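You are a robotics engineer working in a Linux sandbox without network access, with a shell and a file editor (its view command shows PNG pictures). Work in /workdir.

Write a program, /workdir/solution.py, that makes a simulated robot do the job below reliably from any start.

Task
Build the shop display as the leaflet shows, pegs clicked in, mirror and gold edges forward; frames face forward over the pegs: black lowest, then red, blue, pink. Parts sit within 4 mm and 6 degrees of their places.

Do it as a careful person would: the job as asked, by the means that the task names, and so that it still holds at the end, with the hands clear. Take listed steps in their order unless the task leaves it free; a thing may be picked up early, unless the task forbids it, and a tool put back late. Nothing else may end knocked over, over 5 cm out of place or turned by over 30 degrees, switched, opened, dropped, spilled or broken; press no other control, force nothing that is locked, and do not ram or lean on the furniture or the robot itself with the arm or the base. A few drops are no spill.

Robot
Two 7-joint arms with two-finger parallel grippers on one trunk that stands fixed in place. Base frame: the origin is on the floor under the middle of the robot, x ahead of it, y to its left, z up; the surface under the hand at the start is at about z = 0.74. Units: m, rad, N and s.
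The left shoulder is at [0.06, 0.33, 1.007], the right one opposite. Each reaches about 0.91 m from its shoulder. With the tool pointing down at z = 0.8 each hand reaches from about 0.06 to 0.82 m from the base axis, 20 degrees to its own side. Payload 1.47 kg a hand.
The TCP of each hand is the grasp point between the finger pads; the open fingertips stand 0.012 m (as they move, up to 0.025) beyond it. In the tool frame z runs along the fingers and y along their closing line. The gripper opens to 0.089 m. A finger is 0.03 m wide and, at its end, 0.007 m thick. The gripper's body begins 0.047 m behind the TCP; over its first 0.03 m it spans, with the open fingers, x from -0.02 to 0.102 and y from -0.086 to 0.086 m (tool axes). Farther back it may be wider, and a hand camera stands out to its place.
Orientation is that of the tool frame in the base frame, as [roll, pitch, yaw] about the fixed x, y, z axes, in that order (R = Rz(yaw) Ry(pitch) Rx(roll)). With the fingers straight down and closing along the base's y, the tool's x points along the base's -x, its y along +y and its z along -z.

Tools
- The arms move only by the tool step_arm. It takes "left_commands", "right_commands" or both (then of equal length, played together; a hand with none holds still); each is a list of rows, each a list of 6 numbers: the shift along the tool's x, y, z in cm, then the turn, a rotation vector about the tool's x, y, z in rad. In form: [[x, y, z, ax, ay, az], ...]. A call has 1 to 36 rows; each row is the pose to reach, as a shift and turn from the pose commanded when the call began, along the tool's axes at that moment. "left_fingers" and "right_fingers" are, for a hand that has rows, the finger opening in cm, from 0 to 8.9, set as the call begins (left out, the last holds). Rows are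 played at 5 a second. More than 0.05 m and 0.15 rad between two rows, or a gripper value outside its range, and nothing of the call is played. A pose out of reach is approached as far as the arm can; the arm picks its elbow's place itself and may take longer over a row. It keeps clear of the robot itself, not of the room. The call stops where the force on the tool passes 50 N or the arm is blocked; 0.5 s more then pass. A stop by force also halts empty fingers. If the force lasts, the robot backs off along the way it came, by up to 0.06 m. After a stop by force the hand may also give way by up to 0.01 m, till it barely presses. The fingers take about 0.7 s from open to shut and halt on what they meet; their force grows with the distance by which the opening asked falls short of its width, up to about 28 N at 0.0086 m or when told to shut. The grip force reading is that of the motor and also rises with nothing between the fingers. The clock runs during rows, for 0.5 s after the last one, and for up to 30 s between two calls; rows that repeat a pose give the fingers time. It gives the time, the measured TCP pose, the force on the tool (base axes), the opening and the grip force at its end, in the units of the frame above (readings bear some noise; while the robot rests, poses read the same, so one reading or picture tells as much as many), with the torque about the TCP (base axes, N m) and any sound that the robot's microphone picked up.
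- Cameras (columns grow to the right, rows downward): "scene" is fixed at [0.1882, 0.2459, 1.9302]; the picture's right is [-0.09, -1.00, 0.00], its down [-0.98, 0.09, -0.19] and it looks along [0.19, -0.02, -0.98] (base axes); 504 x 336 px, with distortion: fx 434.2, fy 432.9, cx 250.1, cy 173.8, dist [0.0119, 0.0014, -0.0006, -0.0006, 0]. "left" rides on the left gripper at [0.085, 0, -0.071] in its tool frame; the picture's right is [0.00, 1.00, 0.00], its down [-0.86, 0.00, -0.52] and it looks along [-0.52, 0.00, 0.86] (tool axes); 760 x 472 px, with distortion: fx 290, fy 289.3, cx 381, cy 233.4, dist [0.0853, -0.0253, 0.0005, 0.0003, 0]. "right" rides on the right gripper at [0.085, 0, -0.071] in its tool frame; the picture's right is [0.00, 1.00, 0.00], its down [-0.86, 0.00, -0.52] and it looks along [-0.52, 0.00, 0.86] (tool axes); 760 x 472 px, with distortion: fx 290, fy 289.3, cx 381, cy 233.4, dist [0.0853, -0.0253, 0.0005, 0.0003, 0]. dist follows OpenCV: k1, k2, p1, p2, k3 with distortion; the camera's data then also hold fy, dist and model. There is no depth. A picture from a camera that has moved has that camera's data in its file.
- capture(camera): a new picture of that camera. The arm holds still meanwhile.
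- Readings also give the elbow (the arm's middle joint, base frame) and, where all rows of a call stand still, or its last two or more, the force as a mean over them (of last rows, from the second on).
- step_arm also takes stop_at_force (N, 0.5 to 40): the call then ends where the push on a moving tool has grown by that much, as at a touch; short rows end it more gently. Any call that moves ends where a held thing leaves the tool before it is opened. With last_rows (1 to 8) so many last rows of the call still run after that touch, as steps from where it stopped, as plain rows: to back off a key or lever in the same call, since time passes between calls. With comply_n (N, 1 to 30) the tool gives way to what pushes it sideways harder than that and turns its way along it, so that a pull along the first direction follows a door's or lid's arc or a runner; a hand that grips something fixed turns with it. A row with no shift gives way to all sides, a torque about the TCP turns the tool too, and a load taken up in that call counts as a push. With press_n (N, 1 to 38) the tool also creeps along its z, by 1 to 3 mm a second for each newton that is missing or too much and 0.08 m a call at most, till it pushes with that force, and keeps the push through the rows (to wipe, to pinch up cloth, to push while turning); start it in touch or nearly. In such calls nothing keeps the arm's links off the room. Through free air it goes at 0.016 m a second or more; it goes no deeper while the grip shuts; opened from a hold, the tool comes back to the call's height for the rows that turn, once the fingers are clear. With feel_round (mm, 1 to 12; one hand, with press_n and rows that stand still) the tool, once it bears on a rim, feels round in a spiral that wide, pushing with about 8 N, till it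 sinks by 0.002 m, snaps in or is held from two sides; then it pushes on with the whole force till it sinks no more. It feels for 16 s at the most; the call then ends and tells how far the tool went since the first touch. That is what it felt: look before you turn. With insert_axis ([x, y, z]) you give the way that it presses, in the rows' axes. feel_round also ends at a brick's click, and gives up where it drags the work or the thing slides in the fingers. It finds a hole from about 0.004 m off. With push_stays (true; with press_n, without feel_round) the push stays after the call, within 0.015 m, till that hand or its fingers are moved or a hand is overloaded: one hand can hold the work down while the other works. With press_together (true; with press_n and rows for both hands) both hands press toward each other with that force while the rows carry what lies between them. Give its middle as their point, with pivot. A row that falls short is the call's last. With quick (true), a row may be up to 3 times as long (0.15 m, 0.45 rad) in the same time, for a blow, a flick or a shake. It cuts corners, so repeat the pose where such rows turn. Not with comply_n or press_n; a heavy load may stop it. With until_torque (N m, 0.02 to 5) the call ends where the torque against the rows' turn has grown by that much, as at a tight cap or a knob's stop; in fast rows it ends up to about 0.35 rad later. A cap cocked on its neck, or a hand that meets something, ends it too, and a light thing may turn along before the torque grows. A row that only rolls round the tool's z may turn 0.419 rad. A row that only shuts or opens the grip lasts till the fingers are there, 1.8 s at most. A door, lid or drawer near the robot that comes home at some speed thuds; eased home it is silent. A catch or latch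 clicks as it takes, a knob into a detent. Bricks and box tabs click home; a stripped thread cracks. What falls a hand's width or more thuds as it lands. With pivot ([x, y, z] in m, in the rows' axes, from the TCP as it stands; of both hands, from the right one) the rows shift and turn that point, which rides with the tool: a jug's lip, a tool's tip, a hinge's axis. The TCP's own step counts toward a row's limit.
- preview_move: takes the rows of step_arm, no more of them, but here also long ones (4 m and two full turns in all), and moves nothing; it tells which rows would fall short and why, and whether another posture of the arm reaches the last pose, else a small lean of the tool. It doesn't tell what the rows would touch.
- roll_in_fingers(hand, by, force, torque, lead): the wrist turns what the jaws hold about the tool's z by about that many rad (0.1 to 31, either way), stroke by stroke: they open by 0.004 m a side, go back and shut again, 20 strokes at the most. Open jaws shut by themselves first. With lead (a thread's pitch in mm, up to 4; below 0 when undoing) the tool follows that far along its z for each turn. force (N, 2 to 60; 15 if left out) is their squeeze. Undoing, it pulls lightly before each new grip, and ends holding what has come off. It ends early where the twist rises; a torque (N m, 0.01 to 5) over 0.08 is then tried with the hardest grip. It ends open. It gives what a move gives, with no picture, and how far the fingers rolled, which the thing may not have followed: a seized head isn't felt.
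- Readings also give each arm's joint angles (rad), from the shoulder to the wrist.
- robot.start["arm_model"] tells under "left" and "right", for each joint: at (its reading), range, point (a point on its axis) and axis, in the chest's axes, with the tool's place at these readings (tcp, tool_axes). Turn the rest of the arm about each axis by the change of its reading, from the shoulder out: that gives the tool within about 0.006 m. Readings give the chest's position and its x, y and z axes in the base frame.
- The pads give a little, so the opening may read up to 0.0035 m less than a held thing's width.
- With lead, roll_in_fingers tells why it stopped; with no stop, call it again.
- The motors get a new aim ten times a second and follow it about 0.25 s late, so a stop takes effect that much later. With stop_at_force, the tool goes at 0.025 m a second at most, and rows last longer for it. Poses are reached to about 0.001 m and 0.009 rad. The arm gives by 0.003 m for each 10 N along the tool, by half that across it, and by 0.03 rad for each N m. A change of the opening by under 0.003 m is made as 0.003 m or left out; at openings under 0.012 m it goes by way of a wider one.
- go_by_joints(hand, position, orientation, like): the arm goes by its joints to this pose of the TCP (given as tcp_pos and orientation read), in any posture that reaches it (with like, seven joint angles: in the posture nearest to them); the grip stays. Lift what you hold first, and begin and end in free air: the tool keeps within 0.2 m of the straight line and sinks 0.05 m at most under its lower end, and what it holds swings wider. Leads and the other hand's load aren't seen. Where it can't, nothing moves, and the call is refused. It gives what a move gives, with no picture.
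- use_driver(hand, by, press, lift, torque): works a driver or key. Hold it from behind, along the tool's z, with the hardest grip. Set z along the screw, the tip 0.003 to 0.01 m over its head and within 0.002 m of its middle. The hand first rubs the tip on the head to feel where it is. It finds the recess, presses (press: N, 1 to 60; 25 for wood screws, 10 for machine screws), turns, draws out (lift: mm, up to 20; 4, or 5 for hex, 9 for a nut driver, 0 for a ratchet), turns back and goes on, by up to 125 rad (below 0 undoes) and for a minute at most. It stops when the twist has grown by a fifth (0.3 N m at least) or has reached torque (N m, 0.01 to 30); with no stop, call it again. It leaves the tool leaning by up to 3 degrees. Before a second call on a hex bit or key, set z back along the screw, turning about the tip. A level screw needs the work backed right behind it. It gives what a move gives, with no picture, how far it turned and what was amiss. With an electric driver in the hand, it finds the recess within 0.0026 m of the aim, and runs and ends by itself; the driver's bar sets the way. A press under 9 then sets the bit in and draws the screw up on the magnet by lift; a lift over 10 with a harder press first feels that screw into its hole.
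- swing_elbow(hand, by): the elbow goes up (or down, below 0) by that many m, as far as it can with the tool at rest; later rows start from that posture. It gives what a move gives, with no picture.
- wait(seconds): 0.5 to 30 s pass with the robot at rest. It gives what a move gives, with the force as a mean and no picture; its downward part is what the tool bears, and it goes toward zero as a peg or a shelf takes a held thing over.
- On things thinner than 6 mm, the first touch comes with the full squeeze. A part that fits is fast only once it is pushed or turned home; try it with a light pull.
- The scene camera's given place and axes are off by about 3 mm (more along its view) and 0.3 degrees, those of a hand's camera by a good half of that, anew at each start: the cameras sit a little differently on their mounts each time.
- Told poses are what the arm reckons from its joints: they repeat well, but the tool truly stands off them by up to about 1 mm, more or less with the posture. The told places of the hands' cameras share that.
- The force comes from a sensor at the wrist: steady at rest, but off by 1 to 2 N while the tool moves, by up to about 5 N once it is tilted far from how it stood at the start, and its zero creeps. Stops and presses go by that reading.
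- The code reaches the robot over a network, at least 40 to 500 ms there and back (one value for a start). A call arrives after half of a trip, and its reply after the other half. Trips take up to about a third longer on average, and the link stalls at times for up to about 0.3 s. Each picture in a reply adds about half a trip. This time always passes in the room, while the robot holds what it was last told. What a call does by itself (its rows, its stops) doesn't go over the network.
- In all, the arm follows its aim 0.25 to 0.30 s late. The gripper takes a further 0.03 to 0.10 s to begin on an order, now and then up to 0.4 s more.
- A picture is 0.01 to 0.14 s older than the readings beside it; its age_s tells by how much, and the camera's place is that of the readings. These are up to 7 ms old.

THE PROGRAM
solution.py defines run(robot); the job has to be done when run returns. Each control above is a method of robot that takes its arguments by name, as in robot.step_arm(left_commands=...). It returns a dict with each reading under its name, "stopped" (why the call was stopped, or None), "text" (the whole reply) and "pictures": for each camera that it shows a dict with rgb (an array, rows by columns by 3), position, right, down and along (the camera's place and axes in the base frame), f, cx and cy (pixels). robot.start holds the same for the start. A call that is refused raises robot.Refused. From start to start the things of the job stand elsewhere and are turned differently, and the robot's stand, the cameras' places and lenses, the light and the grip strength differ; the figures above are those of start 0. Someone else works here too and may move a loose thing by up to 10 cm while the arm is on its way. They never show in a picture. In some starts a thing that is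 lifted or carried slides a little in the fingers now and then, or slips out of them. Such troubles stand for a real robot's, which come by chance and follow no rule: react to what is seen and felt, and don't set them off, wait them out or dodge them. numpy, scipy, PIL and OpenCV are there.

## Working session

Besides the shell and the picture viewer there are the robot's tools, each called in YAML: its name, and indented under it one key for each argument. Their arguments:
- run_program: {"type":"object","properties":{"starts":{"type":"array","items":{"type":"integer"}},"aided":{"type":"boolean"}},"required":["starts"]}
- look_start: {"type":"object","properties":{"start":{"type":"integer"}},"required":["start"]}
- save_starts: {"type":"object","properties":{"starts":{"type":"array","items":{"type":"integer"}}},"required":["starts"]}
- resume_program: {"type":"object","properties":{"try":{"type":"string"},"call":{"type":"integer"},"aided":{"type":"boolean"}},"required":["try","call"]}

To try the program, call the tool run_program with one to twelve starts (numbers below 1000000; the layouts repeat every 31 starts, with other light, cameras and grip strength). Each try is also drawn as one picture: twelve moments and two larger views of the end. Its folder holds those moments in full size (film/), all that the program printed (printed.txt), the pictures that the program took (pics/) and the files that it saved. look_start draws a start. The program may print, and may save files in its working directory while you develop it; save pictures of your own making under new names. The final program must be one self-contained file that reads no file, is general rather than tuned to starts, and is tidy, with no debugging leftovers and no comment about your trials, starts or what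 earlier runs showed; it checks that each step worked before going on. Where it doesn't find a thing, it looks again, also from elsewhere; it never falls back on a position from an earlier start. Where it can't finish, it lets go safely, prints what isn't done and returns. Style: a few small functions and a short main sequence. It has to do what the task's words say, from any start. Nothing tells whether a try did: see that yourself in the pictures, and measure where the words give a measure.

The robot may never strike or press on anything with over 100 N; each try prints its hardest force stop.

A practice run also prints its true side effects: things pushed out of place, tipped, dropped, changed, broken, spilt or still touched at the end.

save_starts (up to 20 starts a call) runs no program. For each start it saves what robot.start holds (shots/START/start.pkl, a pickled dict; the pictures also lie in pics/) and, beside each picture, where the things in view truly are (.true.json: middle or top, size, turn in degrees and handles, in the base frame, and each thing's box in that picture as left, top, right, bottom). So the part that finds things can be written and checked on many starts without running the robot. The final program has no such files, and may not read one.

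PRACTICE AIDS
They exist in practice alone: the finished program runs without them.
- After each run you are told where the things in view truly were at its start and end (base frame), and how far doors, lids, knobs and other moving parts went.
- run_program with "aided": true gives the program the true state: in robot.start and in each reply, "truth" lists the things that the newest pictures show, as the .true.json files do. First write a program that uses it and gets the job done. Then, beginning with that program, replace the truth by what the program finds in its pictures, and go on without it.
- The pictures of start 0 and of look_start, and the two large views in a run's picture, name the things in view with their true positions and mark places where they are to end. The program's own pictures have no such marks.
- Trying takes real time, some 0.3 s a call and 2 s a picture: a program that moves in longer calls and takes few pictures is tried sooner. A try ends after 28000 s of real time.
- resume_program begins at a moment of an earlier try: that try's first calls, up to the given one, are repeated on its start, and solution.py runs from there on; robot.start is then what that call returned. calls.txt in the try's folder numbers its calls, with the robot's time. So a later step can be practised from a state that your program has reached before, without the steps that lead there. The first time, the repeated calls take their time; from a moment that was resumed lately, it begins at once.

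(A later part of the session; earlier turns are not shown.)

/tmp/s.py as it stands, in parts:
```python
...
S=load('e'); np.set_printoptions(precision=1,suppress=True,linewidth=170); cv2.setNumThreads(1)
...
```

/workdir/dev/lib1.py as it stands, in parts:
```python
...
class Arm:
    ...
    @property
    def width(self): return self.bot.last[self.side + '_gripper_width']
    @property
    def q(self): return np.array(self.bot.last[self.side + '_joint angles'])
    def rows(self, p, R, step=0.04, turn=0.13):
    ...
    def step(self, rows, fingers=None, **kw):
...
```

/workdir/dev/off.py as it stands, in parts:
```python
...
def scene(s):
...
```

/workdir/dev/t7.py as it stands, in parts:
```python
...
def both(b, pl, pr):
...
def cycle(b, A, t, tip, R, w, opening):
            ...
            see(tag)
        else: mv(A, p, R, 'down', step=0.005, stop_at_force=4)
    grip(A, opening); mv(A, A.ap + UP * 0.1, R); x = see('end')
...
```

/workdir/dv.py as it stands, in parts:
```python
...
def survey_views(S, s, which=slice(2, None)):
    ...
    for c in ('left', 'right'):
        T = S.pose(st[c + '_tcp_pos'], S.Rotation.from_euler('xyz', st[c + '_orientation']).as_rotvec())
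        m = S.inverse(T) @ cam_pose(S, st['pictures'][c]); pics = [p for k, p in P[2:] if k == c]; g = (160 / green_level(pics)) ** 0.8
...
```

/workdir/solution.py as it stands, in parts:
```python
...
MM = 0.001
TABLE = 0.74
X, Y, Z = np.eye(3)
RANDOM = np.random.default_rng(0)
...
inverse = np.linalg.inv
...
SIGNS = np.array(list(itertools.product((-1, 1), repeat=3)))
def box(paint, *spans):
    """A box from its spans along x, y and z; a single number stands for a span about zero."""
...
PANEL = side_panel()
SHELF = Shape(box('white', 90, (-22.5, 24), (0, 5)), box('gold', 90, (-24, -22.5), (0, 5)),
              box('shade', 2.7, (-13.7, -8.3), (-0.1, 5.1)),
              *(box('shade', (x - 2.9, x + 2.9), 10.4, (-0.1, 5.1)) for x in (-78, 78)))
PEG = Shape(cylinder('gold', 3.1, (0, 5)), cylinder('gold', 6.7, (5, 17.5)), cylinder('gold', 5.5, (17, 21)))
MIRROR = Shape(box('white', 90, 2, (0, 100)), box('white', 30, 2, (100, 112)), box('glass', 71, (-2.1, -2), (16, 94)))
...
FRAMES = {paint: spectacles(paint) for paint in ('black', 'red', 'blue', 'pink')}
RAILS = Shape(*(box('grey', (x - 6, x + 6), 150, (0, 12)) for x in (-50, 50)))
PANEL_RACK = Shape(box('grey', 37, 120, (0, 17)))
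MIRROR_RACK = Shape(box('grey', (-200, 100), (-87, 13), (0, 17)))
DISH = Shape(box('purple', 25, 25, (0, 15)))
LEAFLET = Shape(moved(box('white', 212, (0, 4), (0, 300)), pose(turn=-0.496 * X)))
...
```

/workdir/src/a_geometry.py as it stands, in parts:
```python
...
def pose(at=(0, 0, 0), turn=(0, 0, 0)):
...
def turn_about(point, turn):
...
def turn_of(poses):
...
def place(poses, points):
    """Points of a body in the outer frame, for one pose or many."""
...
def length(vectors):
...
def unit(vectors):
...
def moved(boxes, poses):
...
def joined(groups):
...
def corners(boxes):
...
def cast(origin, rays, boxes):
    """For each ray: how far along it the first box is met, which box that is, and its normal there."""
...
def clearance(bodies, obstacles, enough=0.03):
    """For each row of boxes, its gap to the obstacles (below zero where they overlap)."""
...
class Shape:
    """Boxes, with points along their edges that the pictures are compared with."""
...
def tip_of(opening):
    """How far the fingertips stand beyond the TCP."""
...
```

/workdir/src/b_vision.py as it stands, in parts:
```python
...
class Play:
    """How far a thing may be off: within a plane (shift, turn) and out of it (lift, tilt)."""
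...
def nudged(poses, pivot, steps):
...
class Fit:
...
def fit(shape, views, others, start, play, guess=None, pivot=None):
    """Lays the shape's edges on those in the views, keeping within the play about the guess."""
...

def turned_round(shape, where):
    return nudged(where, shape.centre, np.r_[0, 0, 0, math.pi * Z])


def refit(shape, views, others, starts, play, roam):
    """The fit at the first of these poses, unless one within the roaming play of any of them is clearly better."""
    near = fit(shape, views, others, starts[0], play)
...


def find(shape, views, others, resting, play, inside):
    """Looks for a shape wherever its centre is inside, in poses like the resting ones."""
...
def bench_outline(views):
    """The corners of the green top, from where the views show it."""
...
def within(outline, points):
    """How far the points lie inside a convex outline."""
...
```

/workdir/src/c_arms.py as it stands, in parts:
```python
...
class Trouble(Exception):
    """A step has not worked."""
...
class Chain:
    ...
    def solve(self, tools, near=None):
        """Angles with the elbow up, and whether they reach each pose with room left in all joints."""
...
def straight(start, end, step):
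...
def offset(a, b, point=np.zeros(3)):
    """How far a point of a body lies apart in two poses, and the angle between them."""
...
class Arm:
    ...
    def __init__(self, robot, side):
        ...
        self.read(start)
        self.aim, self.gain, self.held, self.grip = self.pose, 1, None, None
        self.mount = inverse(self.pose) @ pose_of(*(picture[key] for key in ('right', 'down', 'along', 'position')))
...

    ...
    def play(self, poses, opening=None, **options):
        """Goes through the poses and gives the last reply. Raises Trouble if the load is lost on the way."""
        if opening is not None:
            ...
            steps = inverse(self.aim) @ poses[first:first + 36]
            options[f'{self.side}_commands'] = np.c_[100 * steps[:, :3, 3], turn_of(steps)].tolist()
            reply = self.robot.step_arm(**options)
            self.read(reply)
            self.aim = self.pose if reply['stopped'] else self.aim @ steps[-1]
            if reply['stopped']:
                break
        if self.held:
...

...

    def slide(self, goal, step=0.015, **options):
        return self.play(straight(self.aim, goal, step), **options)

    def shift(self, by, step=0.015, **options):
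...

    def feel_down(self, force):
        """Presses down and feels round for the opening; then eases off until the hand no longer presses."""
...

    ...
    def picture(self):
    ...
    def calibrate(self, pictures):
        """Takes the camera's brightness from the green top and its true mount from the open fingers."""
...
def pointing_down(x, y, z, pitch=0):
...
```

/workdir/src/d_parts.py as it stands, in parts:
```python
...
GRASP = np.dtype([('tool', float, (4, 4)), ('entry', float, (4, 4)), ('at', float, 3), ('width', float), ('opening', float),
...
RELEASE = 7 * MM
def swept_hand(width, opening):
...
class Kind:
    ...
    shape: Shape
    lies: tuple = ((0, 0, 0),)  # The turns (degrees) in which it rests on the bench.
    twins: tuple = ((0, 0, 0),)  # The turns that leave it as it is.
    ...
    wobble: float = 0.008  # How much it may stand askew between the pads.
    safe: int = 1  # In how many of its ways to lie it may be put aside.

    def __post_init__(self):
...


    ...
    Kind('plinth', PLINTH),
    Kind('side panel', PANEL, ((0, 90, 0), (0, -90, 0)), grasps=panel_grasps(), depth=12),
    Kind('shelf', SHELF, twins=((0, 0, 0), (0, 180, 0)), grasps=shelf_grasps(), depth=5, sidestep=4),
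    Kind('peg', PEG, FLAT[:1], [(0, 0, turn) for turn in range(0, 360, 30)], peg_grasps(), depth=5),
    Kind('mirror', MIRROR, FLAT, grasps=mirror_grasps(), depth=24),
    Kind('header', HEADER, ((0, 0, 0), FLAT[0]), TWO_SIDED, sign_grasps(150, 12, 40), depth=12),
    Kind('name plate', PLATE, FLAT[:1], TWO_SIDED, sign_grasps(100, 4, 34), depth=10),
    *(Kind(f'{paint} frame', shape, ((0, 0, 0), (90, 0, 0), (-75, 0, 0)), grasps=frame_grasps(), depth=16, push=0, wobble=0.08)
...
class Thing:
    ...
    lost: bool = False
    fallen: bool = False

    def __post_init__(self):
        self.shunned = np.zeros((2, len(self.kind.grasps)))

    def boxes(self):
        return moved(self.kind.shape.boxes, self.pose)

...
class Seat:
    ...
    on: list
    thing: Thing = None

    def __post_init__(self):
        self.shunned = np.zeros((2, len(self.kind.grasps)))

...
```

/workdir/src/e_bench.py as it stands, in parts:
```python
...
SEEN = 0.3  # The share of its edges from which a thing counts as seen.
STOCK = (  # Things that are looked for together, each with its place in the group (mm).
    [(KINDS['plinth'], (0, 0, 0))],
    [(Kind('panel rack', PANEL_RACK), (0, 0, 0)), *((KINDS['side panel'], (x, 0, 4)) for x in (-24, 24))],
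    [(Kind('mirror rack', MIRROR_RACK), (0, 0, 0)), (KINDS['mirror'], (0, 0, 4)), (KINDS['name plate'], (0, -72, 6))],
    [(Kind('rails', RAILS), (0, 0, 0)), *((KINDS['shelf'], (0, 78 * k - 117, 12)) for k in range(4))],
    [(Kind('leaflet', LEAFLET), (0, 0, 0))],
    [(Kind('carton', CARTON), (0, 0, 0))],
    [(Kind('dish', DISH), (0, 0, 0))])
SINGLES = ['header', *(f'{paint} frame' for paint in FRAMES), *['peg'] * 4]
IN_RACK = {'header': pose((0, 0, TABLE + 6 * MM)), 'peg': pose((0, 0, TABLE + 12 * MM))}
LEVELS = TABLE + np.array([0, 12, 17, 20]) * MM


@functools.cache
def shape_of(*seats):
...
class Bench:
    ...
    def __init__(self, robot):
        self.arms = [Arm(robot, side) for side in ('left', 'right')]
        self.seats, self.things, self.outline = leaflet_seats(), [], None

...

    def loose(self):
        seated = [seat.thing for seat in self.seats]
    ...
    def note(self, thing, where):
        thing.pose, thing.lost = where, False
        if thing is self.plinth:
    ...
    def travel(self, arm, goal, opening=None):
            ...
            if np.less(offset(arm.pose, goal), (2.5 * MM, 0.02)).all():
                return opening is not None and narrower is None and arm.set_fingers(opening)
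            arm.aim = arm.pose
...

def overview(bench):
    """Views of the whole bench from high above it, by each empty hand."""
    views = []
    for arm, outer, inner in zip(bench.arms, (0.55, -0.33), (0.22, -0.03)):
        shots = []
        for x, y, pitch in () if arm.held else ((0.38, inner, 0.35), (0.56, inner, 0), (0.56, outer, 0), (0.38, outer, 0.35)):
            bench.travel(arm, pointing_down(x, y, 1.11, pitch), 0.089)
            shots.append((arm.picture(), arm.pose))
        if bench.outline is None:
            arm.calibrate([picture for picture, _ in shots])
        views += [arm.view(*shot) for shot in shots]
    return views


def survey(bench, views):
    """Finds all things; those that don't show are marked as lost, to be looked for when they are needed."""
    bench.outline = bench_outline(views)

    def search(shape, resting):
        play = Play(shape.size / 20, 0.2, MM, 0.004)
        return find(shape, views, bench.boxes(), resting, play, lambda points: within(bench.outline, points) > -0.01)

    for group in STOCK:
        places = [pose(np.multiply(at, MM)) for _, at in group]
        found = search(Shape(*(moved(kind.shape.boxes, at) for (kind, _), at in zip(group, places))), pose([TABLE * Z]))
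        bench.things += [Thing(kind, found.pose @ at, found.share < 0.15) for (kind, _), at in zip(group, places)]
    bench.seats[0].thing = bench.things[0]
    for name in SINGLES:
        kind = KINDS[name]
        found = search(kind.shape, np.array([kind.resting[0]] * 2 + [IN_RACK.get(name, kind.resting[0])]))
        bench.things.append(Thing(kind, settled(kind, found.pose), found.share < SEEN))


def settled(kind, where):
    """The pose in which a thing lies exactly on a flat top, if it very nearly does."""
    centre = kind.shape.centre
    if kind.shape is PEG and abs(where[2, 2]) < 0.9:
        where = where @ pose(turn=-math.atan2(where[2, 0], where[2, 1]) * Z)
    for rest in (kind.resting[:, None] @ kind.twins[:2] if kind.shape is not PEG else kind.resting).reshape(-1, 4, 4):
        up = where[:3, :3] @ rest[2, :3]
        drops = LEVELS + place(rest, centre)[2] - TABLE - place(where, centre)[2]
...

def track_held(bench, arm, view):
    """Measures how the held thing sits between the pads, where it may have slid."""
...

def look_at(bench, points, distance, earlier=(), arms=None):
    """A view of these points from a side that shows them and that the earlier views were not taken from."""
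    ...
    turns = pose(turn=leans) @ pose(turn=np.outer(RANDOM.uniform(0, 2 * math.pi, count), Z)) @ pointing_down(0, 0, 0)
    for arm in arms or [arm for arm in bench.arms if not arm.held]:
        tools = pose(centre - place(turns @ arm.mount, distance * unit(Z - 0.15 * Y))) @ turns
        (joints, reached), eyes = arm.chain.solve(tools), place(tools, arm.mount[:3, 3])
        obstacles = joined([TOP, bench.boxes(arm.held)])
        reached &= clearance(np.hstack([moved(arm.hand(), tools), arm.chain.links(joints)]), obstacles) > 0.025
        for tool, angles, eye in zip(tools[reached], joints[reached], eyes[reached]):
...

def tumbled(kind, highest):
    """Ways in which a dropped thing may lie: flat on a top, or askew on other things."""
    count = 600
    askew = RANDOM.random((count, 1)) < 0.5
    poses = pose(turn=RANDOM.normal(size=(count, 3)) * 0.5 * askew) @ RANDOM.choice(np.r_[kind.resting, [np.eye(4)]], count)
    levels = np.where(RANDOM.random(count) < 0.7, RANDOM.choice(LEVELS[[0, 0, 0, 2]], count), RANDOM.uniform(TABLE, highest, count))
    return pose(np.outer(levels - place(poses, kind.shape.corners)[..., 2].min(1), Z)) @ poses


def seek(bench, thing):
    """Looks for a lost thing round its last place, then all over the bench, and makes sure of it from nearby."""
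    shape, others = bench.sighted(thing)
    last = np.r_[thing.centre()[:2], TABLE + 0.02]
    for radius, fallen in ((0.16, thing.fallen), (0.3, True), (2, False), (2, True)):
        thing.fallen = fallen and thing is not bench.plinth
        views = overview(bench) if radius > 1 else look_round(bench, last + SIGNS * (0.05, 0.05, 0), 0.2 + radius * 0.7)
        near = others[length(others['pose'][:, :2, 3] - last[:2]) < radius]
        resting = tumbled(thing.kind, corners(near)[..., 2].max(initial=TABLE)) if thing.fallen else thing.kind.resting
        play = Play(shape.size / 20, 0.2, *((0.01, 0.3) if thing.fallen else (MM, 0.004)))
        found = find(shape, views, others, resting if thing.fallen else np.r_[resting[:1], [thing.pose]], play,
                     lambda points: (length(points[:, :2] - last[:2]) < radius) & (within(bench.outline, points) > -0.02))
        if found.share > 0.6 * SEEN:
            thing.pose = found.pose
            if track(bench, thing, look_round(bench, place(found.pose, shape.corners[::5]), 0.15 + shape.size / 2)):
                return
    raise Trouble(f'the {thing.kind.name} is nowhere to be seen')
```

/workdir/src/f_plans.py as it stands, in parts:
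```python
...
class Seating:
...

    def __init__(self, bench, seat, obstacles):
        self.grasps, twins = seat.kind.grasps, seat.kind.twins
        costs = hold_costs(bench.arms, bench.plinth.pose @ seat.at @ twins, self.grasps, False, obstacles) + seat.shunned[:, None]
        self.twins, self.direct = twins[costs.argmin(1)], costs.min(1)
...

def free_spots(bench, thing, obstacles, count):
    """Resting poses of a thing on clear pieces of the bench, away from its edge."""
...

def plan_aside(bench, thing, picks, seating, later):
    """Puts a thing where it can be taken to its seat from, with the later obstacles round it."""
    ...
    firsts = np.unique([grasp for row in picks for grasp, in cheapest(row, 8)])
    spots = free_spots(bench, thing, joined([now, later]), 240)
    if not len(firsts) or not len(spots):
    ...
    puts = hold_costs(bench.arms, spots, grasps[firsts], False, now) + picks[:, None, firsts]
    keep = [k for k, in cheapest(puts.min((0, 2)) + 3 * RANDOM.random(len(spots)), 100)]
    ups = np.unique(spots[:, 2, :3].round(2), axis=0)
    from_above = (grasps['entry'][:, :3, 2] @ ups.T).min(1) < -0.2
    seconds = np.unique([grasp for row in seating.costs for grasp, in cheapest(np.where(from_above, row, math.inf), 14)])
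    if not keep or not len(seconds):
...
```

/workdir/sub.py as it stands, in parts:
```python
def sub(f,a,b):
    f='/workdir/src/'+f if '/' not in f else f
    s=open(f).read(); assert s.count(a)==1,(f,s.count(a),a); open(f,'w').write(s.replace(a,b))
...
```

```bash
cd /workdir && python - <<'E'
from sub import *
between('b_vision.py','def turned_round(','def refit(','''def turned_round(shape, where):
    """The pose that is most easily taken for this one."""
    return where @ turn_about(shape.centre, math.pi * (X if shape is PEG else Z))


''')
# arms
sub('c_arms.py',"self.aim, self.gain, self.held, self.grip = self.pose, 1, None, None","self.aim, self.gain, self.held, self.grip, self.clicks = self.pose, 1, None, None, 0")
sub('c_arms.py',"""            self.aim = self.pose if reply['stopped'] else self.aim @ steps[-1]
""","""            self.aim = self.pose if reply['stopped'] else self.aim @ steps[-1]
            self.clicks += 'snap' in reply['text']
""")
between('c_arms.py','    def slide(self','    def feel_down(','''    def shift(self, by, step=0.015):
        self.play(straight(self.aim, pose(by) @ self.aim, step))

    def creep(self, goals, step, force):
        """Goes slowly from goal to goal, and stops where it meets something with that force."""
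        self.play(np.concatenate([straight(a, b, step) for a, b in zip([self.aim, *goals], goals)]), stop_at_force=force)

    def set_fingers(self, opening):
        self.play(np.array([self.aim] * 2), opening)

''')
sub('c_arms.py',"""            self.aim = self.pose
        return reply
""","""            self.aim = self.pose
""")
sub('c_arms.py','''"""Goes through the poses and gives the last reply. Raises Trouble if the load is lost on the way."""''','''"""Goes through the poses. Raises Trouble if the load is lost on the way."""''') if False else None
# parts
sub('d_parts.py',"Kind('shelf', SHELF, twins=((0, 0, 0), (0, 180, 0)), grasps=","Kind('shelf', SHELF, grasps=")
sub('d_parts.py',"((0, 0, 0), FLAT[0]), TWO_SIDED","((0, 0, 0), *FLAT), TWO_SIDED")
sub('d_parts.py',"PLATE, FLAT[:1], TWO_SIDED","PLATE, FLAT, TWO_SIDED")
sub('d_parts.py',"    safe: int = 1  # In how many of its ways to lie it may be put aside.\n","")
sub('d_parts.py',"The turns (degrees) in which it rests on the bench.","The turns (degrees) in which it rests on the bench; it is put aside in the first.")
sub('d_parts.py',"""    fallen: bool = False

""","""    fallen: bool = False
    sought: bool = False

""")
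# bench
between('e_bench.py','STOCK = (','@functools.cache','''STOCK = (  # Things that are looked for together, each with its place in the group (mm).
    [(KINDS['plinth'], (0, 0, 0))],
    [(Kind('mirror rack', MIRROR_RACK), (0, 0, 0)), (KINDS['mirror'], (0, 0, 4)), (KINDS['name plate'], (0, -72, 6))],
    [(Kind('panel rack', PANEL_RACK), (0, 0, 0)), *((KINDS['side panel'], (x, 0, 4)) for x in (-24, 24))],
    [(Kind('leaflet', LEAFLET), (0, 0, 0))],
    [(Kind('rails', RAILS), (0, 0, 0)), *((KINDS['shelf'], (0, 78 * k - 117, 12)) for k in range(4))],
    [(Kind('carton', CARTON), (0, 0, 0))],
    [(Kind('dish', DISH), (0, 0, 0))])
SINGLES = ['header', *(f'{paint} frame' for paint in FRAMES), *['peg'] * 4]
IN_RACK = {'header': pose((0, 0, TABLE + 6 * MM)), 'peg': pose((0, 0, TABLE + 12 * MM))}


''')
sub('e_bench.py',"self.seats, self.things, self.outline = leaflet_seats(), [], None","self.seats, self.things, self.outline, self.site = leaflet_seats(), [], None, None")
between('e_bench.py','    def loose(self):','    def boxes(self','''    def parts(self):
        return [thing for thing in self.things if len(thing.kind.grasps)]

    def loose(self, kind=None):
        """The parts that are not in the display yet, of one kind or of all; those in sight and near come first."""
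        seated = [seat.thing for seat in self.seats]
        things = [thing for thing in self.parts() if thing not in seated and kind in (None, thing.kind)]
        return sorted(things, key=lambda thing: (thing.lost, thing.pose[0, 3]))

''')
between('e_bench.py','def overview(bench):','def track_held(','''def overview(bench):
    """Views of the whole bench from high above it, by each empty hand; later ones are taken from other places."""
    views, first = [], bench.outline is None
    for arm, outer, inner in zip(bench.arms, (0.55, -0.33), (0.22, -0.03)):
        shots = []
        for x, y, pitch in () if arm.held else ((0.38, inner, 0.35), (0.56, inner, 0), (0.56, outer, 0), (0.38, outer, 0.35)):
            aside = 0 if first else RANDOM.uniform(-0.12, 0.12)
            with contextlib.suppress(NoWay):
                bench.travel(arm, pointing_down(x, y + aside, 1.11, pitch), 0.089)
                shots.append((arm.picture(), arm.pose))
        if first:
            arm.calibrate([picture for picture, _ in shots])
        views += [arm.view(*shot) for shot in shots]
    return views


def levelled(shape, where, rest, level=TABLE):
    """The pose nearest to this one in which a shape rests in this way on a top at this height."""
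    up, drop = where[:3, :3] @ rest[2, :3], level - TABLE + (place(rest, shape.centre) - place(where, shape.centre))[2]
    return nudged(where, shape.centre, np.r_[drop * Z, unit(np.cross(up, Z)) * math.acos(min(1, up[2]))])


def settled(bench, thing, where):
    """The pose in which a thing lies exactly on the top below it, if it nearly does."""
    shape, rests, slack = thing.kind.shape, thing.kind.resting, 1 if thing.fallen else 3
    if shape is PEG and abs(where[2, 2]) < 0.9:
        where = where @ pose(turn=math.atan2(where[2, 0], where[2, 1]) * -Z)
    centre = place(where, shape.centre)
    level = centre[2] - cast(centre, -Z[None], joined([TOP, bench.boxes(thing, *bench.parts())]))[0][0]
    flat = levelled(shape, where, rests[np.argmax(rests[:, 2, :3] @ where[2, :3])], max(level, TABLE))
    drop = (place(flat, shape.centre) - centre)[2]
    return flat if offset(flat, where)[1] < slack * (0.05 + 1.5 * MM / shape.size) and -3.3 * MM < drop / slack < 1.7 * MM else where


def survey(bench, views):
    """Finds all things; those that don't show are marked as lost, to be looked for again."""
    bench.outline = bench_outline(views)

    def search(shape, resting, area):
        play = Play(shape.size / 20, 0.2, MM, 0.004)
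        found = find(shape, views, bench.boxes(), resting[None], play, lambda points: within(area, points) > -0.01)
        return replace(found, pose=levelled(shape, found.pose, resting))

    for group in STOCK:
        places = [pose(np.multiply(at, MM)) for _, at in group]
        shape = Shape(*(moved(kind.shape.boxes, at) for (kind, _), at in zip(group, places)))
        found = search(shape, pose(TABLE * Z), bench.outline)
        bench.things += [Thing(kind, found.pose @ at, found.share < SEEN / 2) for (kind, _), at in zip(group, places)]
    bench.seats[0].thing, rack = bench.things[:2]
    for name in SINGLES:
        thing, area = Thing(KINDS[name], None), cv2.convexHull(corners(rack.boxes())[0, :, :2].astype('f4'))[:, 0]
        found = search(thing.kind.shape, thing.kind.resting[0], bench.outline)
        if name in IN_RACK and (found.share < SEEN or within(area, found.pose[:3, 3]) > 0):
            racked = search(thing.kind.shape, IN_RACK[name], area)
            found = racked if racked.share > 0.7 * found.share else found
        thing.pose, thing.lost = settled(bench, thing, found.pose), found.share < SEEN
        bench.things.append(thing)


def track(bench, thing, views, far=0.006):
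    """Measures a thing again near its last place, and tells whether it is there."""
    shape, others = bench.sighted(thing)
    starts = [settled(bench, thing, thing.pose)] if thing is bench.plinth else [thing.pose, turned_round(shape, thing.pose)]
    loose = 8 if thing.fallen else 1
    play = Play(3 * MM, 6 * MM / shape.size, loose * MM, loose * 0.4 * MM / shape.size)
    roam = Play(far, 4 * MM / shape.size + far, *((3 * MM, 0.1) if thing.fallen else (0, 0)))
    found = refit(shape, views, others, starts, play, roam)
    if found.share > SEEN:
        bench.note(thing, found.pose if thing is bench.plinth else settled(bench, thing, found.pose))
    return found.share > SEEN


''')
sub('e_bench.py',"def look_at(bench, points, distance, earlier=(), arms=None):","def look_at(bench, points, distance, earlier):")
sub('e_bench.py',"for arm in arms or [arm for arm in bench.arms if not arm.held]:","for arm in (arm for arm in bench.arms if not arm.held):")
sub('e_bench.py',"""        obstacles = joined([TOP, bench.boxes(arm.held)])
        reached""","""        obstacles = joined([TOP, bench.boxes()])
        reached""")
between('e_bench.py','def tumbled(',None,'''def tumbled(kind, highest):
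    """Ways in which a dropped thing may lie: flat on the bench or a rack, or askew on other things."""
    count = 600
    askew = RANDOM.random((count, 1)) < 0.5
    poses = pose(turn=RANDOM.normal(size=(count, 3)) * 0.5 * askew) @ RANDOM.choice(np.r_[kind.resting, [np.eye(4)]], count)
    levels = np.where(RANDOM.random(count) < 0.7, TABLE + RANDOM.choice((0, 0, 0.018), count), RANDOM.uniform(TABLE, highest, count))
    return pose(np.outer(levels - place(poses, kind.shape.corners)[..., 2].min(1), Z)) @ poses


def seek(bench, thing):
    """Looks for a lost thing round its last place, then all over the bench, and makes sure of it from nearby."""
    shape, others = bench.sighted(thing)
    last, before, thing.sought = np.r_[thing.centre()[:2], TABLE + 0.02], thing.pose, True
    for radius, fallen in ((0.16, thing.fallen), (2, thing.fallen), (0.3, True), (2, True)):
        thing.fallen = fallen and thing is not bench.plinth
        views = overview(bench) if radius > 1 else look_round(bench, last + SIGNS * (0.05, 0.05, 0), 0.2 + radius * 0.7)
        near = others[length(others['pose'][:, :2, 3] - last[:2]) < radius]
        resting = tumbled(thing.kind, corners(near)[..., 2].max(initial=TABLE)) if thing.fallen else np.array([before])
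        play = Play(shape.size / 20, 0.2, *((0.01, 0.3) if thing.fallen else (MM, 0.004)))
        found = find(shape, views, others, resting, play,
                     lambda points: (length(points[:, :2] - last[:2]) < radius) & (within(bench.outline, points) > -0.02))
        if found.share > 0.6 * SEEN:
            thing.pose = found.pose
            if track(bench, thing, look_round(bench, place(found.pose, shape.corners[::5]), 0.15 + shape.size / 2)):
                return
    thing.pose = before
    raise Trouble(f'the {thing.kind.name} is nowhere to be seen')
''')
# plans
sub('f_plans.py',"""    def __init__(self, bench, seat, obstacles):
        self.grasps, twins = seat.kind.grasps, seat.kind.twins
        costs = hold_costs(bench.arms, bench.plinth.pose @ seat.at @ twins,""","""    def __init__(self, bench, seat, site, obstacles):
        self.grasps, twins = seat.kind.grasps, seat.kind.twins
        costs = hold_costs(bench.arms, site @ seat.at @ twins,""")
between('f_plans.py','def free_spots(','def plan_aside(','''def free_spots(bench, thing, resting, obstacles, count):
    """Poses like the resting one on clear pieces of the bench, away from its edge."""
    hull, tries = thing.kind.hull, 25 * count
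    at = RANDOM.uniform(np.r_[bench.outline.min(0), 0], (0.78, bench.outline[:, 1].max(), 0), (tries, 3))
    spots = pose(at, np.outer(RANDOM.uniform(0, 2 * math.pi, tries), Z)) @ pose(-resting[:3, 3] * (1, 1, 0)) @ resting
    spots = spots[within(bench.outline, place(spots, corners(hull)[0])).min(1) > 0.035]
    return spots[clearance(moved(hull, spots), obstacles) > 0.025][:count]


''')
sub('f_plans.py',"spots = free_spots(bench, thing, joined([now, later]), 240)","spots = free_spots(bench, thing, thing.kind.resting[0], joined([now, later]), 160)")
sub('f_plans.py',"3 * RANDOM.random(len(spots)), 100)]","3 * RANDOM.random(len(spots)), 70)]")
sub('f_plans.py',"""    ups = np.unique(spots[:, 2, :3].round(2), axis=0)
    from_above = (grasps['entry'][:, :3, 2] @ ups.T).min(1) < -0.2
""","""    from_above = grasps['entry'][:, :3, 2] @ spots[0, 2, :3] < -0.2
""")
open('src/f_plans.py','a').write('''

def display_before(bench, seat, site):
    """The boxes of all that will stand in the display when this seat's turn comes."""
    return joined(moved(each.kind.shape.boxes, site @ each.at) for each in bench.seats[:bench.seats.index(seat)])


def reach_costs(bench, sites):
    """For each pose of the plinth: how much harder than need be the seats above the side panels are to reach."""
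    costs, fixtures = np.zeros(len(sites)), bench.boxes(bench.plinth, *bench.parts())
    for seat in bench.seats[:2:-1]:
        grasps, live = seat.kind.grasps, np.isfinite(costs)
        grasps = grasps[clearance(moved(grasps['leaving'], seat.at), display_before(bench, seat, np.eye(4)), MM) > 0.5 * MM]
        grasps = grasps[np.argsort(grasps['cost'])[:60]]
        if live.any():
            costs[live] += hold_costs(bench.arms, sites[live] @ seat.at, grasps, False, fixtures).min((0, 2)) - grasps['cost'][0]
    return costs


def swept_plinth(bench, site):
    """The room that the plinth needs on its way to a site."""
    return moved(bench.plinth.kind.hull, straight(bench.plinth.pose, site, 0.025)).ravel()


def choose_site(bench):
    """Where to build: None for where the plinth stands, or a nearer place if some seats are hard to reach from there."""
    here, count = settled(bench, bench.plinth, bench.plinth.pose), 2000
    stay = reach_costs(bench, here[None])[0]
    if stay < 5:
        return None
    steps = RANDOM.uniform((-0.22, -0.08, 0, 0, 0, -0.35), (0, 0.08, 0, 0, 0, 0.35), (count, 6)) * RANDOM.random((count, 1)) ** 0.5
    if bench.site is not None:
        steps[0] = np.r_[(bench.site - here)[:3, 3], turn_of(bench.site @ inverse(here))]
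    ways = nudged(here, np.zeros(3), steps[:, None] * np.linspace(0.2, 1, 5)[:, None])
    sweeps, hull = moved(bench.plinth.kind.hull, ways)[..., 0], corners(bench.plinth.kind.hull)[0]
    free = clearance(sweeps, bench.boxes(bench.plinth, *bench.parts())) > 6 * MM
    free &= within(bench.outline, place(ways[:, -1], hull)).min(1) > 0.02
    order = np.argsort((steps[:, 0] + 0.08 * RANDOM.random(count)) - (np.arange(count) == 0))
    picked = order[free[order]][:400:5]
    if not len(picked):
        return None
    crowd = sum(clearance(sweeps[picked], thing.boxes()) < 0.012 for thing in bench.loose() if not thing.lost)
    costs = reach_costs(bench, ways[picked, -1]) + 20 * length(steps[picked, :3]) + 12 * np.abs(steps[picked, 5]) + 2 * crowd
    return ways[picked[costs.argmin()], -1] if costs.min() + 3 < stay else None
''')
E
cat > src/g_skills.py <<'E'


# ---------------------------------------------------------------- picking, handing over and seating

def raised(where, height):
    return pose(height * Z) @ where


def close_on(arm, thing, grasp):
    """Shuts the fingers on a thing, which the pads draw to their middle."""
    arm.set_fingers(0)
    if abs(arm.width - grasp['width']) > 2.5 * MM + thing.kind.wobble * 0.08:
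        raise Trouble(f'the fingers missed the {thing.kind.name}')
    meant = inverse(grasp['tool'])
    error = place(inverse(arm.pose) @ thing.pose, grasp['at']) - place(meant, grasp['at'])
    arm.held, arm.grip = thing, pose(error * (1, 0, 1)) @ meant


def let_go(arm, away=None):
    """Opens the fingers a little and draws the hand back."""
    arm.held = None
    arm.set_fingers(arm.width + RELEASE)
    arm.shift(HOVER * (way_out(arm.aim) if away is None else away), 0.012)


def take_hold(bench, thing, hold):
    """Brings the open fingers round a thing and shuts them, looking on the way whether it is still there."""
    arm, grasp = hold.arm, hold.grasp

    def goal(back=0):
        tool = thing.pose @ grasp['entry']
        return pose(back * way_out(tool)) @ tool

    def look_again(tolerance):
        planned, view = goal(), bench.look(arm)
        thing.lost = not track(bench, thing, [view])
        if thing.lost or np.greater(offset(goal(), planned, 0.02 * Z), (tolerance, 25 * tolerance)).any():
            raise Trouble(f'the {thing.kind.name} is not where it was')
        return view

    bench.travel(arm, goal(HOVER), grasp['opening'])
    view = look_again(0.014)
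    for other in bench.loose():
        if other is not thing and not other.lost and clearance(moved(grasp['taking'], thing.pose)[None], other.boxes())[0] < 0.015:
            track(bench, other, [view])
    if np.isinf(hold_costs([arm], thing.pose[None], grasp[None], True, bench.boxes(thing))):
        raise Trouble(f'there is no room round the {thing.kind.name}')
    try:
        arm.creep([goal(HOVER), goal()], 0.005, 6)
        look_again(0.006)
        if offset(arm.pose, goal())[0] > 1.5 * MM:
            arm.creep([goal()], 0.003, 6)
        if offset(arm.pose, goal())[0] > 3 * MM:
            raise Trouble(f'the fingers met something at the {thing.kind.name}')
        close_on(arm, thing, grasp)
    except Trouble:
        thing.lost = True
        shun(bench, thing, hold)
        arm.set_fingers(grasp['opening'])
        arm.shift(HOVER * way_out(arm.aim))
        raise


def shun(bench, owner, hold):
    """Makes a hold that has failed at a thing or a seat, and those like it, dearer."""
    apart, angle = offset(owner.kind.grasps['entry'], hold.grasp['entry'])
    owner.shunned[bench.arms.index(hold.arm)] += 2.5 * np.exp(-apart / 0.02 - angle / 0.5)


def pick(bench, thing, hold):
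    take_hold(bench, thing, hold)
    thing.fallen, thing.origin = False, thing.pose
    hold.arm.shift(0.04 * Z, 0.008)


def take_over(bench, giver, hold):
    """Brings the other hand round the held thing, going by its own camera, and shuts it."""
    thing, taker, grasp, play = giver.held, hold.arm, hold.grasp, Play(1.5 * MM, 0.02, 1.5 * MM, 0.02)
    track_held(bench, giver, bench.look(giver))
    bench.travel(taker, thing.pose @ grasp['tool'] @ pose(-0.035 * Z), grasp['opening'])
    giver.set_fingers(0)
    found = refit(thing.kind.shape, [bench.look(taker)], bench.boxes(thing), [thing.pose], play, replace(play, shift=4 * MM, lift=4 * MM))
    thing.pose = found.pose if found.share > SEEN else thing.pose
    goal = thing.pose @ grasp['tool']
    taker.creep([goal @ pose(-0.03 * Z), goal], 0.005, 5)
    if offset(taker.pose, goal)[0] < 3 * MM:
        with contextlib.suppress(Trouble):
            close_on(taker, thing, grasp)
    if not taker.held:
        taker.set_fingers(grasp['opening'])
        taker.shift(-0.04 * taker.aim[:3, 2])
        giver.set_fingers(0)


def hand_over(bench, plan):
    giver, taker = plan.first.arm, plan.second.arm
    bench.travel(giver, plan.meeting @ inverse(giver.grip))
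    for _ in range(3):
        take_over(bench, giver, plan.second)
        if taker.held:
            let_go(giver, -giver.aim[:3, 2])
            return taker.set_fingers(0)
    raise Trouble(f'the {giver.held.kind.name} could not be handed over')


def put_down(bench, arm, spot):
    thing = arm.held
    bench.travel(arm, raised(spot, 0.035) @ inverse(arm.grip))
    track_held(bench, arm, bench.look(arm))
    goal = spot @ inverse(arm.grip)
    arm.creep([raised(goal, 0.03), raised(goal, 0.008)], 0.005, 3)
    arm.creep([raised(goal, -0.5 * MM)], 0.002, 3)
    let_go(arm)
    thing.pose = settled(bench, thing, thing.pose)
    thing.lost = thing.fallen = not track(bench, thing, [bench.look(arm)])


def seat_pose(bench, seat, views):
    """Where a seat is, going by the whole display and then by the parts that bear it."""
    bench.plinth.lost = not (track(bench, bench.plinth, views, 0.004) or track(bench, bench.plinth, views, 0.05))
    others, play = bench.boxes(*(each.thing for each in seat.on)), Play(MM, 0.004, 0.5 * MM, 0.006)
    found = fit(shape_of(*seat.on), views, others, bench.plinth.pose, play)
    return (found.pose if found.share > SEEN else bench.plinth.pose) @ seat.at


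def misfit(thing, where):
    """How far a thing is from a pose, as a share of what is let pass."""
    apart, angles = offset(thing.pose, where @ thing.kind.twins, thing.kind.shape.centre)
    angles = math.acos(min(1, thing.pose[:3, 2] @ where[:3, 2])) / 3 if thing.kind.shape is PEG else angles
    return np.maximum(apart / (3.2 * MM), angles / 0.08).min()


def insert(bench, arm, seat, twin):
    """Brings the held part into its seat, looking again at each stage, and lets go once it is seen to be in."""
    thing, kind, where = arm.held, seat.kind, bench.plinth.pose @ seat.at

    def goal(above, ahead=kind.sidestep):
        return where @ pose(np.array([0, -ahead, above]) * MM) @ twin @ inverse(arm.grip)

    def look_again():
        nonlocal where
        view = bench.look(arm)
        track_held(bench, arm, view)
        where = seat_pose(bench, seat, [view])

    def lower():
        if bench.plinth.lost or offset(arm.aim, goal(kind.depth + 26))[0] > 0.014:
            return False
        arm.creep([goal(kind.depth + 20), goal(kind.depth + 5)], 0.005, 5)
        look_again()
        if bench.plinth.lost or offset(arm.aim, goal(kind.depth + 5))[0] > 0.007:
            return False
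        arm.creep([goal(kind.depth + 3, 0)] * 2 + [goal(-1, 0)], 0.002, 4)
        if kind.push and (arm.pose - goal(0))[2, 3] > 2.2 * MM:
            arm.feel_down(kind.push)
        look_again()
        return misfit(thing, where) < 1

    for _ in range(6):
        bench.travel(arm, goal(kind.depth + 26))
        start = arm.aim
        look_again()
        if lower():
            return let_go(arm)
        arm.shift((start - arm.aim)[2, 3] * Z, 0.006)
        if bench.plinth.lost:
            bench.travel(arm, arm.home)
            seek(bench, bench.plinth)
            where = bench.plinth.pose @ seat.at
    raise Trouble(f'the {kind.name} does not go into its place')


def click_in(bench, arm, seat, clicks):
    """Presses a peg with the shut fingertips, harder each time, unless or until it has clicked."""
    touch = pose(place(bench.plinth.pose @ seat.at, 21 * MM * Z) + tip_of(0) * Z - arm.aim[:3, 3]) @ arm.aim
    if arm.clicks == clicks:
        arm.play(straight(arm.aim, raised(touch, 0.02), 0.015), 0)
        arm.set_fingers(0)
        for force in (18, 28, 40, 40):
            if arm.clicks == clicks:
                arm.creep([raised(touch, 0.004), raised(touch, -0.024)], 0.002, force)
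        arm.shift(0.04 * Z)
        arm.set_fingers(0.03)
    return arm.clicks > clicks


def sits_right(bench, seat, thing, views):
    """Measures a part against its seat."""
    where, shape = seat_pose(bench, seat, views), thing.kind.shape
    play = Play(2.5 * MM, 5 * MM / shape.size, 2.5 * MM, 2.5 * MM / shape.size)
    found = refit(shape, views, bench.boxes(thing), [thing.pose], play, replace(play, shift=4 * MM, lift=4 * MM))
    if found.share > SEEN:
        thing.pose = found.pose
    return not bench.plinth.lost and found.share > SEEN and misfit(thing, where) < 1


def confirm(bench, seat, thing, views):
    """Enters a part in its seat if these views, or else two closer ones, show it there. If not, it counts as loose again."""
    seat.thing = None
    points, distance = place(bench.plinth.pose @ seat.at, thing.kind.shape.corners[::5]), 0.15 + thing.kind.shape.size / 2
    if sits_right(bench, seat, thing, views) or sits_right(bench, seat, thing, look_round(bench, points, distance)):
        seat.thing = thing
        bench.note(bench.plinth, bench.plinth.pose)
    else:
        thing.lost = thing.fallen = True
        raise Trouble(f'the {thing.kind.name} does not sit right')


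def draw_display(bench):
    """Takes hold of a seated side panel and draws the display to its site."""
    seats, grasps, around = bench.seats[1:3], KINDS['side panel'].grasps, bench.boxes(*(seat.thing for seat in bench.built()))
    costs = np.array([pick_costs(bench, seat.thing, bench.boxes(seat.thing)) for seat in seats])
    costs += hold_costs(bench.arms, np.array([bench.site @ seat.at for seat in seats]), grasps, False, around).swapaxes(0, 1)
    for seat, hand, grasp in cheapest(costs, 1):
        arm, motion = bench.arms[hand], bench.site @ inverse(settled(bench, bench.plinth, bench.plinth.pose))
        take_hold(bench, seats[seat].thing, Hold(arm, grasps[grasp]))
        start = arm.pose
        arm.creep([motion @ arm.aim], 0.004, 16)
        bench.note(bench.plinth, arm.pose @ inverse(start) @ bench.plinth.pose)
        let_go(arm)
        bench.plinth.lost = not track(bench, bench.plinth, [bench.look(arm)], 0.02)
E
cat > src/h_run.py <<'E'


# ---------------------------------------------------------------- the job

def empty_hands(bench):
    """Puts down whatever a hand still holds: where it came from, on a clear spot, or else just as it is held."""
    for arm in (arm for arm in bench.arms if arm.held):
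        thing, grasp, around = arm.held, np.zeros(1, GRASP), bench.boxes(arm.held)
        grasp['tool'], grasp['leaving'] = inverse(arm.grip), moved(swept_hand(arm.width, arm.width + RELEASE), inverse(arm.grip))
        as_held = raised(thing.pose, TABLE - corners(thing.boxes())[..., 2].min())
        for spots in (thing.origin[None], *(free_spots(bench, thing, rest, around, 200) for rest in (thing.kind.resting[0], as_held))):
            for _, spot, _ in cheapest(hold_costs([arm], spots, grasp, False, around), 3) if arm.held and len(spots) else ():
                with contextlib.suppress(Trouble):
                    if arm.held:
                        put_down(bench, arm, spots[spot])


def attempt(step, bench, *arguments):
    """Runs a step. If it goes wrong, tells so and frees the hands."""
    try:
        step(bench, *arguments)
    except Trouble as trouble:
        print(trouble)
        empty_hands(bench)


def find_lost(bench, kind=None):
    """Seeks the plinth and the parts that have gone out of sight; a second time only those of the kind that is needed."""
    for thing in [bench.plinth, *bench.loose()]:
        if thing.lost and (thing is bench.plinth or not thing.sought or bench.loose(kind)[0] is thing):
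            attempt(seek, bench, thing)


def outlook(bench, thing):
    """The seat that a part will go to, the site of the display by then, and what will stand round the part."""
    seat = next(seat for seat in bench.seats if seat.kind is thing.kind and not seat.thing)
    site = bench.plinth.pose if bench.site is None else bench.site
    used = {each.kind for each in bench.seats[:bench.seats.index(seat)]} - {seat.kind}
    gone = [each.thing for each in bench.built()] + [each for each in bench.loose() if each.kind in used]
    return seat, site, joined([bench.boxes(thing, *gone), display_before(bench, seat, site)])


def set_aside(bench, thing, keep_out):
    """Moves a part to a spot from where it can go to its seat later."""
    seat, site, later = outlook(bench, thing)
    plan = plan_aside(bench, thing, pick_costs(bench, thing, bench.boxes(thing)), Seating(bench, seat, site, later), joined([later, keep_out]))
    if not plan.first:
        raise Trouble(f'there is no way to put the {thing.kind.name} aside')
    pick(bench, thing, plan.first)
    put_down(bench, plan.first.arm, plan.spot)


def unblock(bench, thing):
    """Puts aside a neighbour that keeps the hands from a part."""
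    for other in sorted(bench.loose(), key=lambda other: length(other.centre() - thing.centre()))[1:5]:
        if np.isfinite(pick_costs(bench, thing, bench.boxes(thing, other))).any():
            return set_aside(bench, other, moved(box('grey', 70, 70, 70), pose(thing.centre())))
    raise Trouble(f'the hands can not get at the {thing.kind.name}')


def make_room(bench):
    """Puts aside the parts that the display would run into on the way to its site, or would shut in as it grows."""
    way = joined([] if bench.site is None else [swept_plinth(bench, bench.site)])
    for thing in bench.loose():
        if not thing.lost and thing.kind.shape not in (PANEL, MIRROR):
            later = pick_costs(bench, thing, outlook(bench, thing)[2]).min()
            now = pick_costs(bench, thing, bench.boxes(thing)).min() if later > 4 else later
            if math.isinf(now) and math.isinf(later):
                attempt(unblock, bench, thing)
            elif later > now + 4 or clearance(thing.boxes()[None], way)[0] < 0.012:
                attempt(set_aside, bench, thing, way)


def prepare(bench):
    """Makes room for the display and, once its side panels stand, draws it nearer if it is too far away."""
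    for _ in range(5):
        find_lost(bench)
        bench.site, before = choose_site(bench), [thing.pose for thing in bench.things]
        make_room(bench)
        if all(thing.pose is was and not (thing.lost and not thing.sought) for thing, was in zip(bench.things, before)):
            if bench.site is None or not bench.seats[2].thing:
                return
            attempt(draw_display, bench)
    bench.site = None


def bring(bench, seat):
    """Takes a part to its seat, or a step nearer to it."""
    things = [thing for thing in bench.loose(seat.kind) if not thing.lost]
    if not things:
        return
    seating = Seating(bench, seat, bench.plinth.pose, bench.boxes(*things))
    plans = ((thing, best_plan(bench, thing, seating)) for thing in sorted(things, key=lambda thing: not thing.fallen))
    thing, plan = next(((thing, plan) for thing, plan in plans if plan.first), (things[0], None))
    if plan is None:
        return unblock(bench, thing)
    pick(bench, thing, plan.first)
    if plan.spot is not None:
        return put_down(bench, plan.first.arm, plan.spot)
    if plan.second:
        hand_over(bench, plan)
    hold = plan.second or plan.first
    clicks = hold.arm.clicks
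    shun(bench, seat, hold)
    insert(bench, hold.arm, seat, plan.twin)
    seat.clicked = thing.kind.shape is not PEG or click_in(bench, hold.arm, seat, clicks)
    confirm(bench, seat, thing, [bench.look(hold.arm)])


def fill(bench, seat):
    """Gets a part of the right kind into a seat, in as many goes as that takes."""
    for _ in range(12):
        if not seat.thing and not any(arm.held for arm in bench.arms):
            find_lost(bench, seat.kind)
            attempt(bring, bench, seat)
    if not seat.thing:
        raise Trouble(f'no {seat.kind.name} could be put in its place')


def inspect(bench):
    """Looks the display over, and puts right those of its free parts that have been upset."""
    free = [seat for seat in bench.seats if not any(seat in other.on for other in bench.seats)]
    views = look_round(bench, place(bench.plinth.pose, np.array([seat.at[:3, 3] for seat in free])), 0.3, 3)
    for seat in free:
        attempt(confirm, bench, seat, seat.thing, views)
    for seat in free:
        fill(bench, seat)


def build(bench):
    survey(bench, overview(bench))
    for seat in bench.seats[1:]:
        if seat in bench.seats[1:4:2]:
            prepare(bench)
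        fill(bench, seat)
    inspect(bench)


def run(robot):
    cv2.setNumThreads(1)
    bench = Bench(robot)
    attempt(build, bench)
    for arm in bench.arms:
        attempt(Bench.travel, bench, arm, arm.home)
    missing = [seat.kind.name for seat in bench.seats if not (seat.thing and seat.clicked)]
    print('not done: ' + ', '.join(missing) if missing else 'the display is built')
E
python - <<'E'
from sub import *
sub('d_parts.py',"""    sought: bool = False

    def __post_init__(self):
        self.shunned = np""","""    sought: bool = False

    def __post_init__(self):
        self.origin, self.shunned = self.pose, np""")
sub('d_parts.py',"""    thing: Thing = None

""","""    thing: Thing = None
    clicked: bool = True

""")
sub('e_bench.py',"thing.pose, thing.lost = where, False","thing.pose, thing.lost, thing.sought = where, False, False")
E
cat > dev/dry.py <<'E'
# dry run: exact kinematics, perception that confirms what is believed
import sys; sys.path.insert(0,'/workdir'); sys.path.insert(0,'/workdir/dev')
L=list(map(int,sys.argv[1:])); sys.argv=['x']; from off import *; import traceback
from scipy.spatial.transform import Rotation
class Mock:
    def __init__(m,B): m.B=B; m.t=0; m.pics=0; m.next_width=None; m.state={a.side:[a.aim.copy(),a.joints.copy(),0.089] for a in B.arms}
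    def reply(m,text=''):
        r=dict(stopped=None,text=text)
        for s,(T,q,w) in m.state.items(): r.update({s+'_tcp_pos':T[:3,3],s+'_orientation':Rotation.from_matrix(T[:3,:3]).as_euler('xyz'),s+'_joint angles':q,s+'_gripper_width':w,s+'_force':np.zeros(3)})
        return r
    def step_arm(m,**k):
        for a in m.B.arms:
            rows=k.get(a.side+'_commands')
            if rows is None: continue
            st=m.state[a.side]; rows=np.array(rows); P=st[0]@S.pose(rows[:,:3]/100,rows[:,3:]); assert len(rows)<=36
            d,an=S.offset(np.r_[st[0][None],P[:-1]],P); assert d.max()<0.0501 and an.max()<0.1501,(d.max(),an.max())
            q,ok=a.chain.solve(P[-1:]); 
            if not ok[0]: print('  unreachable?',P[-1,:3,3])
            st[0],st[1]=P[-1],q[0]; m.t+=len(rows)*0.2+0.8
            f=k.get(a.side+'_fingers')
            if f is not None: st[2]=f/100 if f>0 else m.next_width if m.next_width else st[2] if a.held else 0
        return m.reply('heard: snap' if k.get('stop_at_force',0)>17 else '')
LOG=[]
def note(name):
    f=getattr(S,name)
    def g(*a):
        t=[x for x in a if isinstance(x,(S.Thing,S.Seat))]; LOG.append(dict(set_aside='ASIDE:',unblock='UNBLOCK:',draw_display='DRAW',put_down='put',hand_over='H',insert='',seek='SEEK:')[name]+(t[0].kind.name[:3] if t else ''))
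        if name=='draw_display': B=a[0]; LOG[-1]+=str(((B.site-B.plinth.pose)[:2,3]*1000).round())+f'{np.degrees(S.turn_of(B.site@S.inverse(B.plinth.pose))[2]):.0f}'
        return f(*a)
    setattr(S,name,g)
for n in 'set_aside unblock draw_display put_down hand_over insert'.split(): note(n)
co=S.close_on
def close_on(arm,thing,grasp):
    arm.robot.next_width=grasp['width']
    try: co(arm,thing,grasp)
    finally: arm.robot.next_width=None
S.close_on=close_on
def look(B,arm): arm.robot.pics+=1; return types.SimpleNamespace(camera=arm.pose@arm.mount)
S.Bench.look=look; S.overview=lambda B:[]; S.survey=lambda B,v:None
S.refit=lambda shape,views,others,starts,play,roam:S.Fit(starts[0],90,100); S.fit=lambda shape,views,others,start,play:S.Fit(start,90,100)
def seek(B,t):
    sp=S.free_spots(B,t,t.kind.resting[0],B.boxes(t),50); t.pose=sp[np.argmin(sp[:,0,3]+abs(sp[:,1,3]))]; t.lost=False; LOG.append('SEEK:'+t.kind.name[:3])
S.seek=seek; S.print=lambda *a:LOG.append('['+' '.join(map(str,a))+']')
Bench=S.Bench
for s in L:
    S.Bench=Bench; B=scene(s); m=Mock(B); LOG.clear(); t0=time.time()
    for a in B.arms: a.robot=m
    class F:
        travel=Bench.travel
        def __new__(c,r): return B
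    S.Bench=F
    try: S.run(m)
    except Exception: traceback.print_exc()
    print(f'{s:2d}',' '.join(LOG),f'robot {m.t:.0f}s pics {m.pics} cpu {time.time()-t0:.0f}s',flush=True)
E
cat > /tmp/both.sh <<'E'
#!/bin/bash
# both.sh script starts...
s=$1; shift; a=(); b=(); k=0
for x in "$@"; do if ((k++%2)); then b+=($x); else a+=($x); fi; done
export OMP_NUM_THREADS=1
python $s ${a[@]} > /tmp/s0.txt 2>&1 & python $s ${b[@]} > /tmp/s1.txt 2>&1; wait; cat /tmp/s0.txt /tmp/s1.txt
E
chmod +x /tmp/both.sh; cp /tmp/s.py dev/sv.py; cp /tmp/both.sh dev/; dev/both.sh dev/sv.py $(seq 0 30) | sort -n | awk 'NF>2'
```

```text
 0 | peg 2/158 9s
 3 | peg 3/151 10s
 4 | red frame LOST | peg LOST | peg LOST 7s
 6 | dish LOST | red frame LOST | pink frame 805/88 | peg LOST | peg LOST 8s
 7 | rails LOST | shelf LOST | shelf LOST | shelf LOST | shelf LOST 9s
 8 | peg 4/140 8s
10 | peg LOST 8s
11 | black frame LOST | peg 1/155 9s
13 | peg 1/21 9s
15 | black frame LOST 8s
17 | peg 3/20 5s
19 | peg 3/111 7s
20 | black frame LOST | peg 2/164 10s
21 | dish LOST | red frame LOST | peg LOST 7s
22 | red frame LOST | peg LOST 9s
23 | peg LOST 9s
24 | red frame LOST 8s
25 | peg 2/98 9s
26 | rails LOST | shelf LOST | shelf LOST | shelf LOST | shelf LOST 9s
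27 | peg 3/24 8s
28 | red frame LOST | peg LOST 9s
29 | red frame LOST 7s
```

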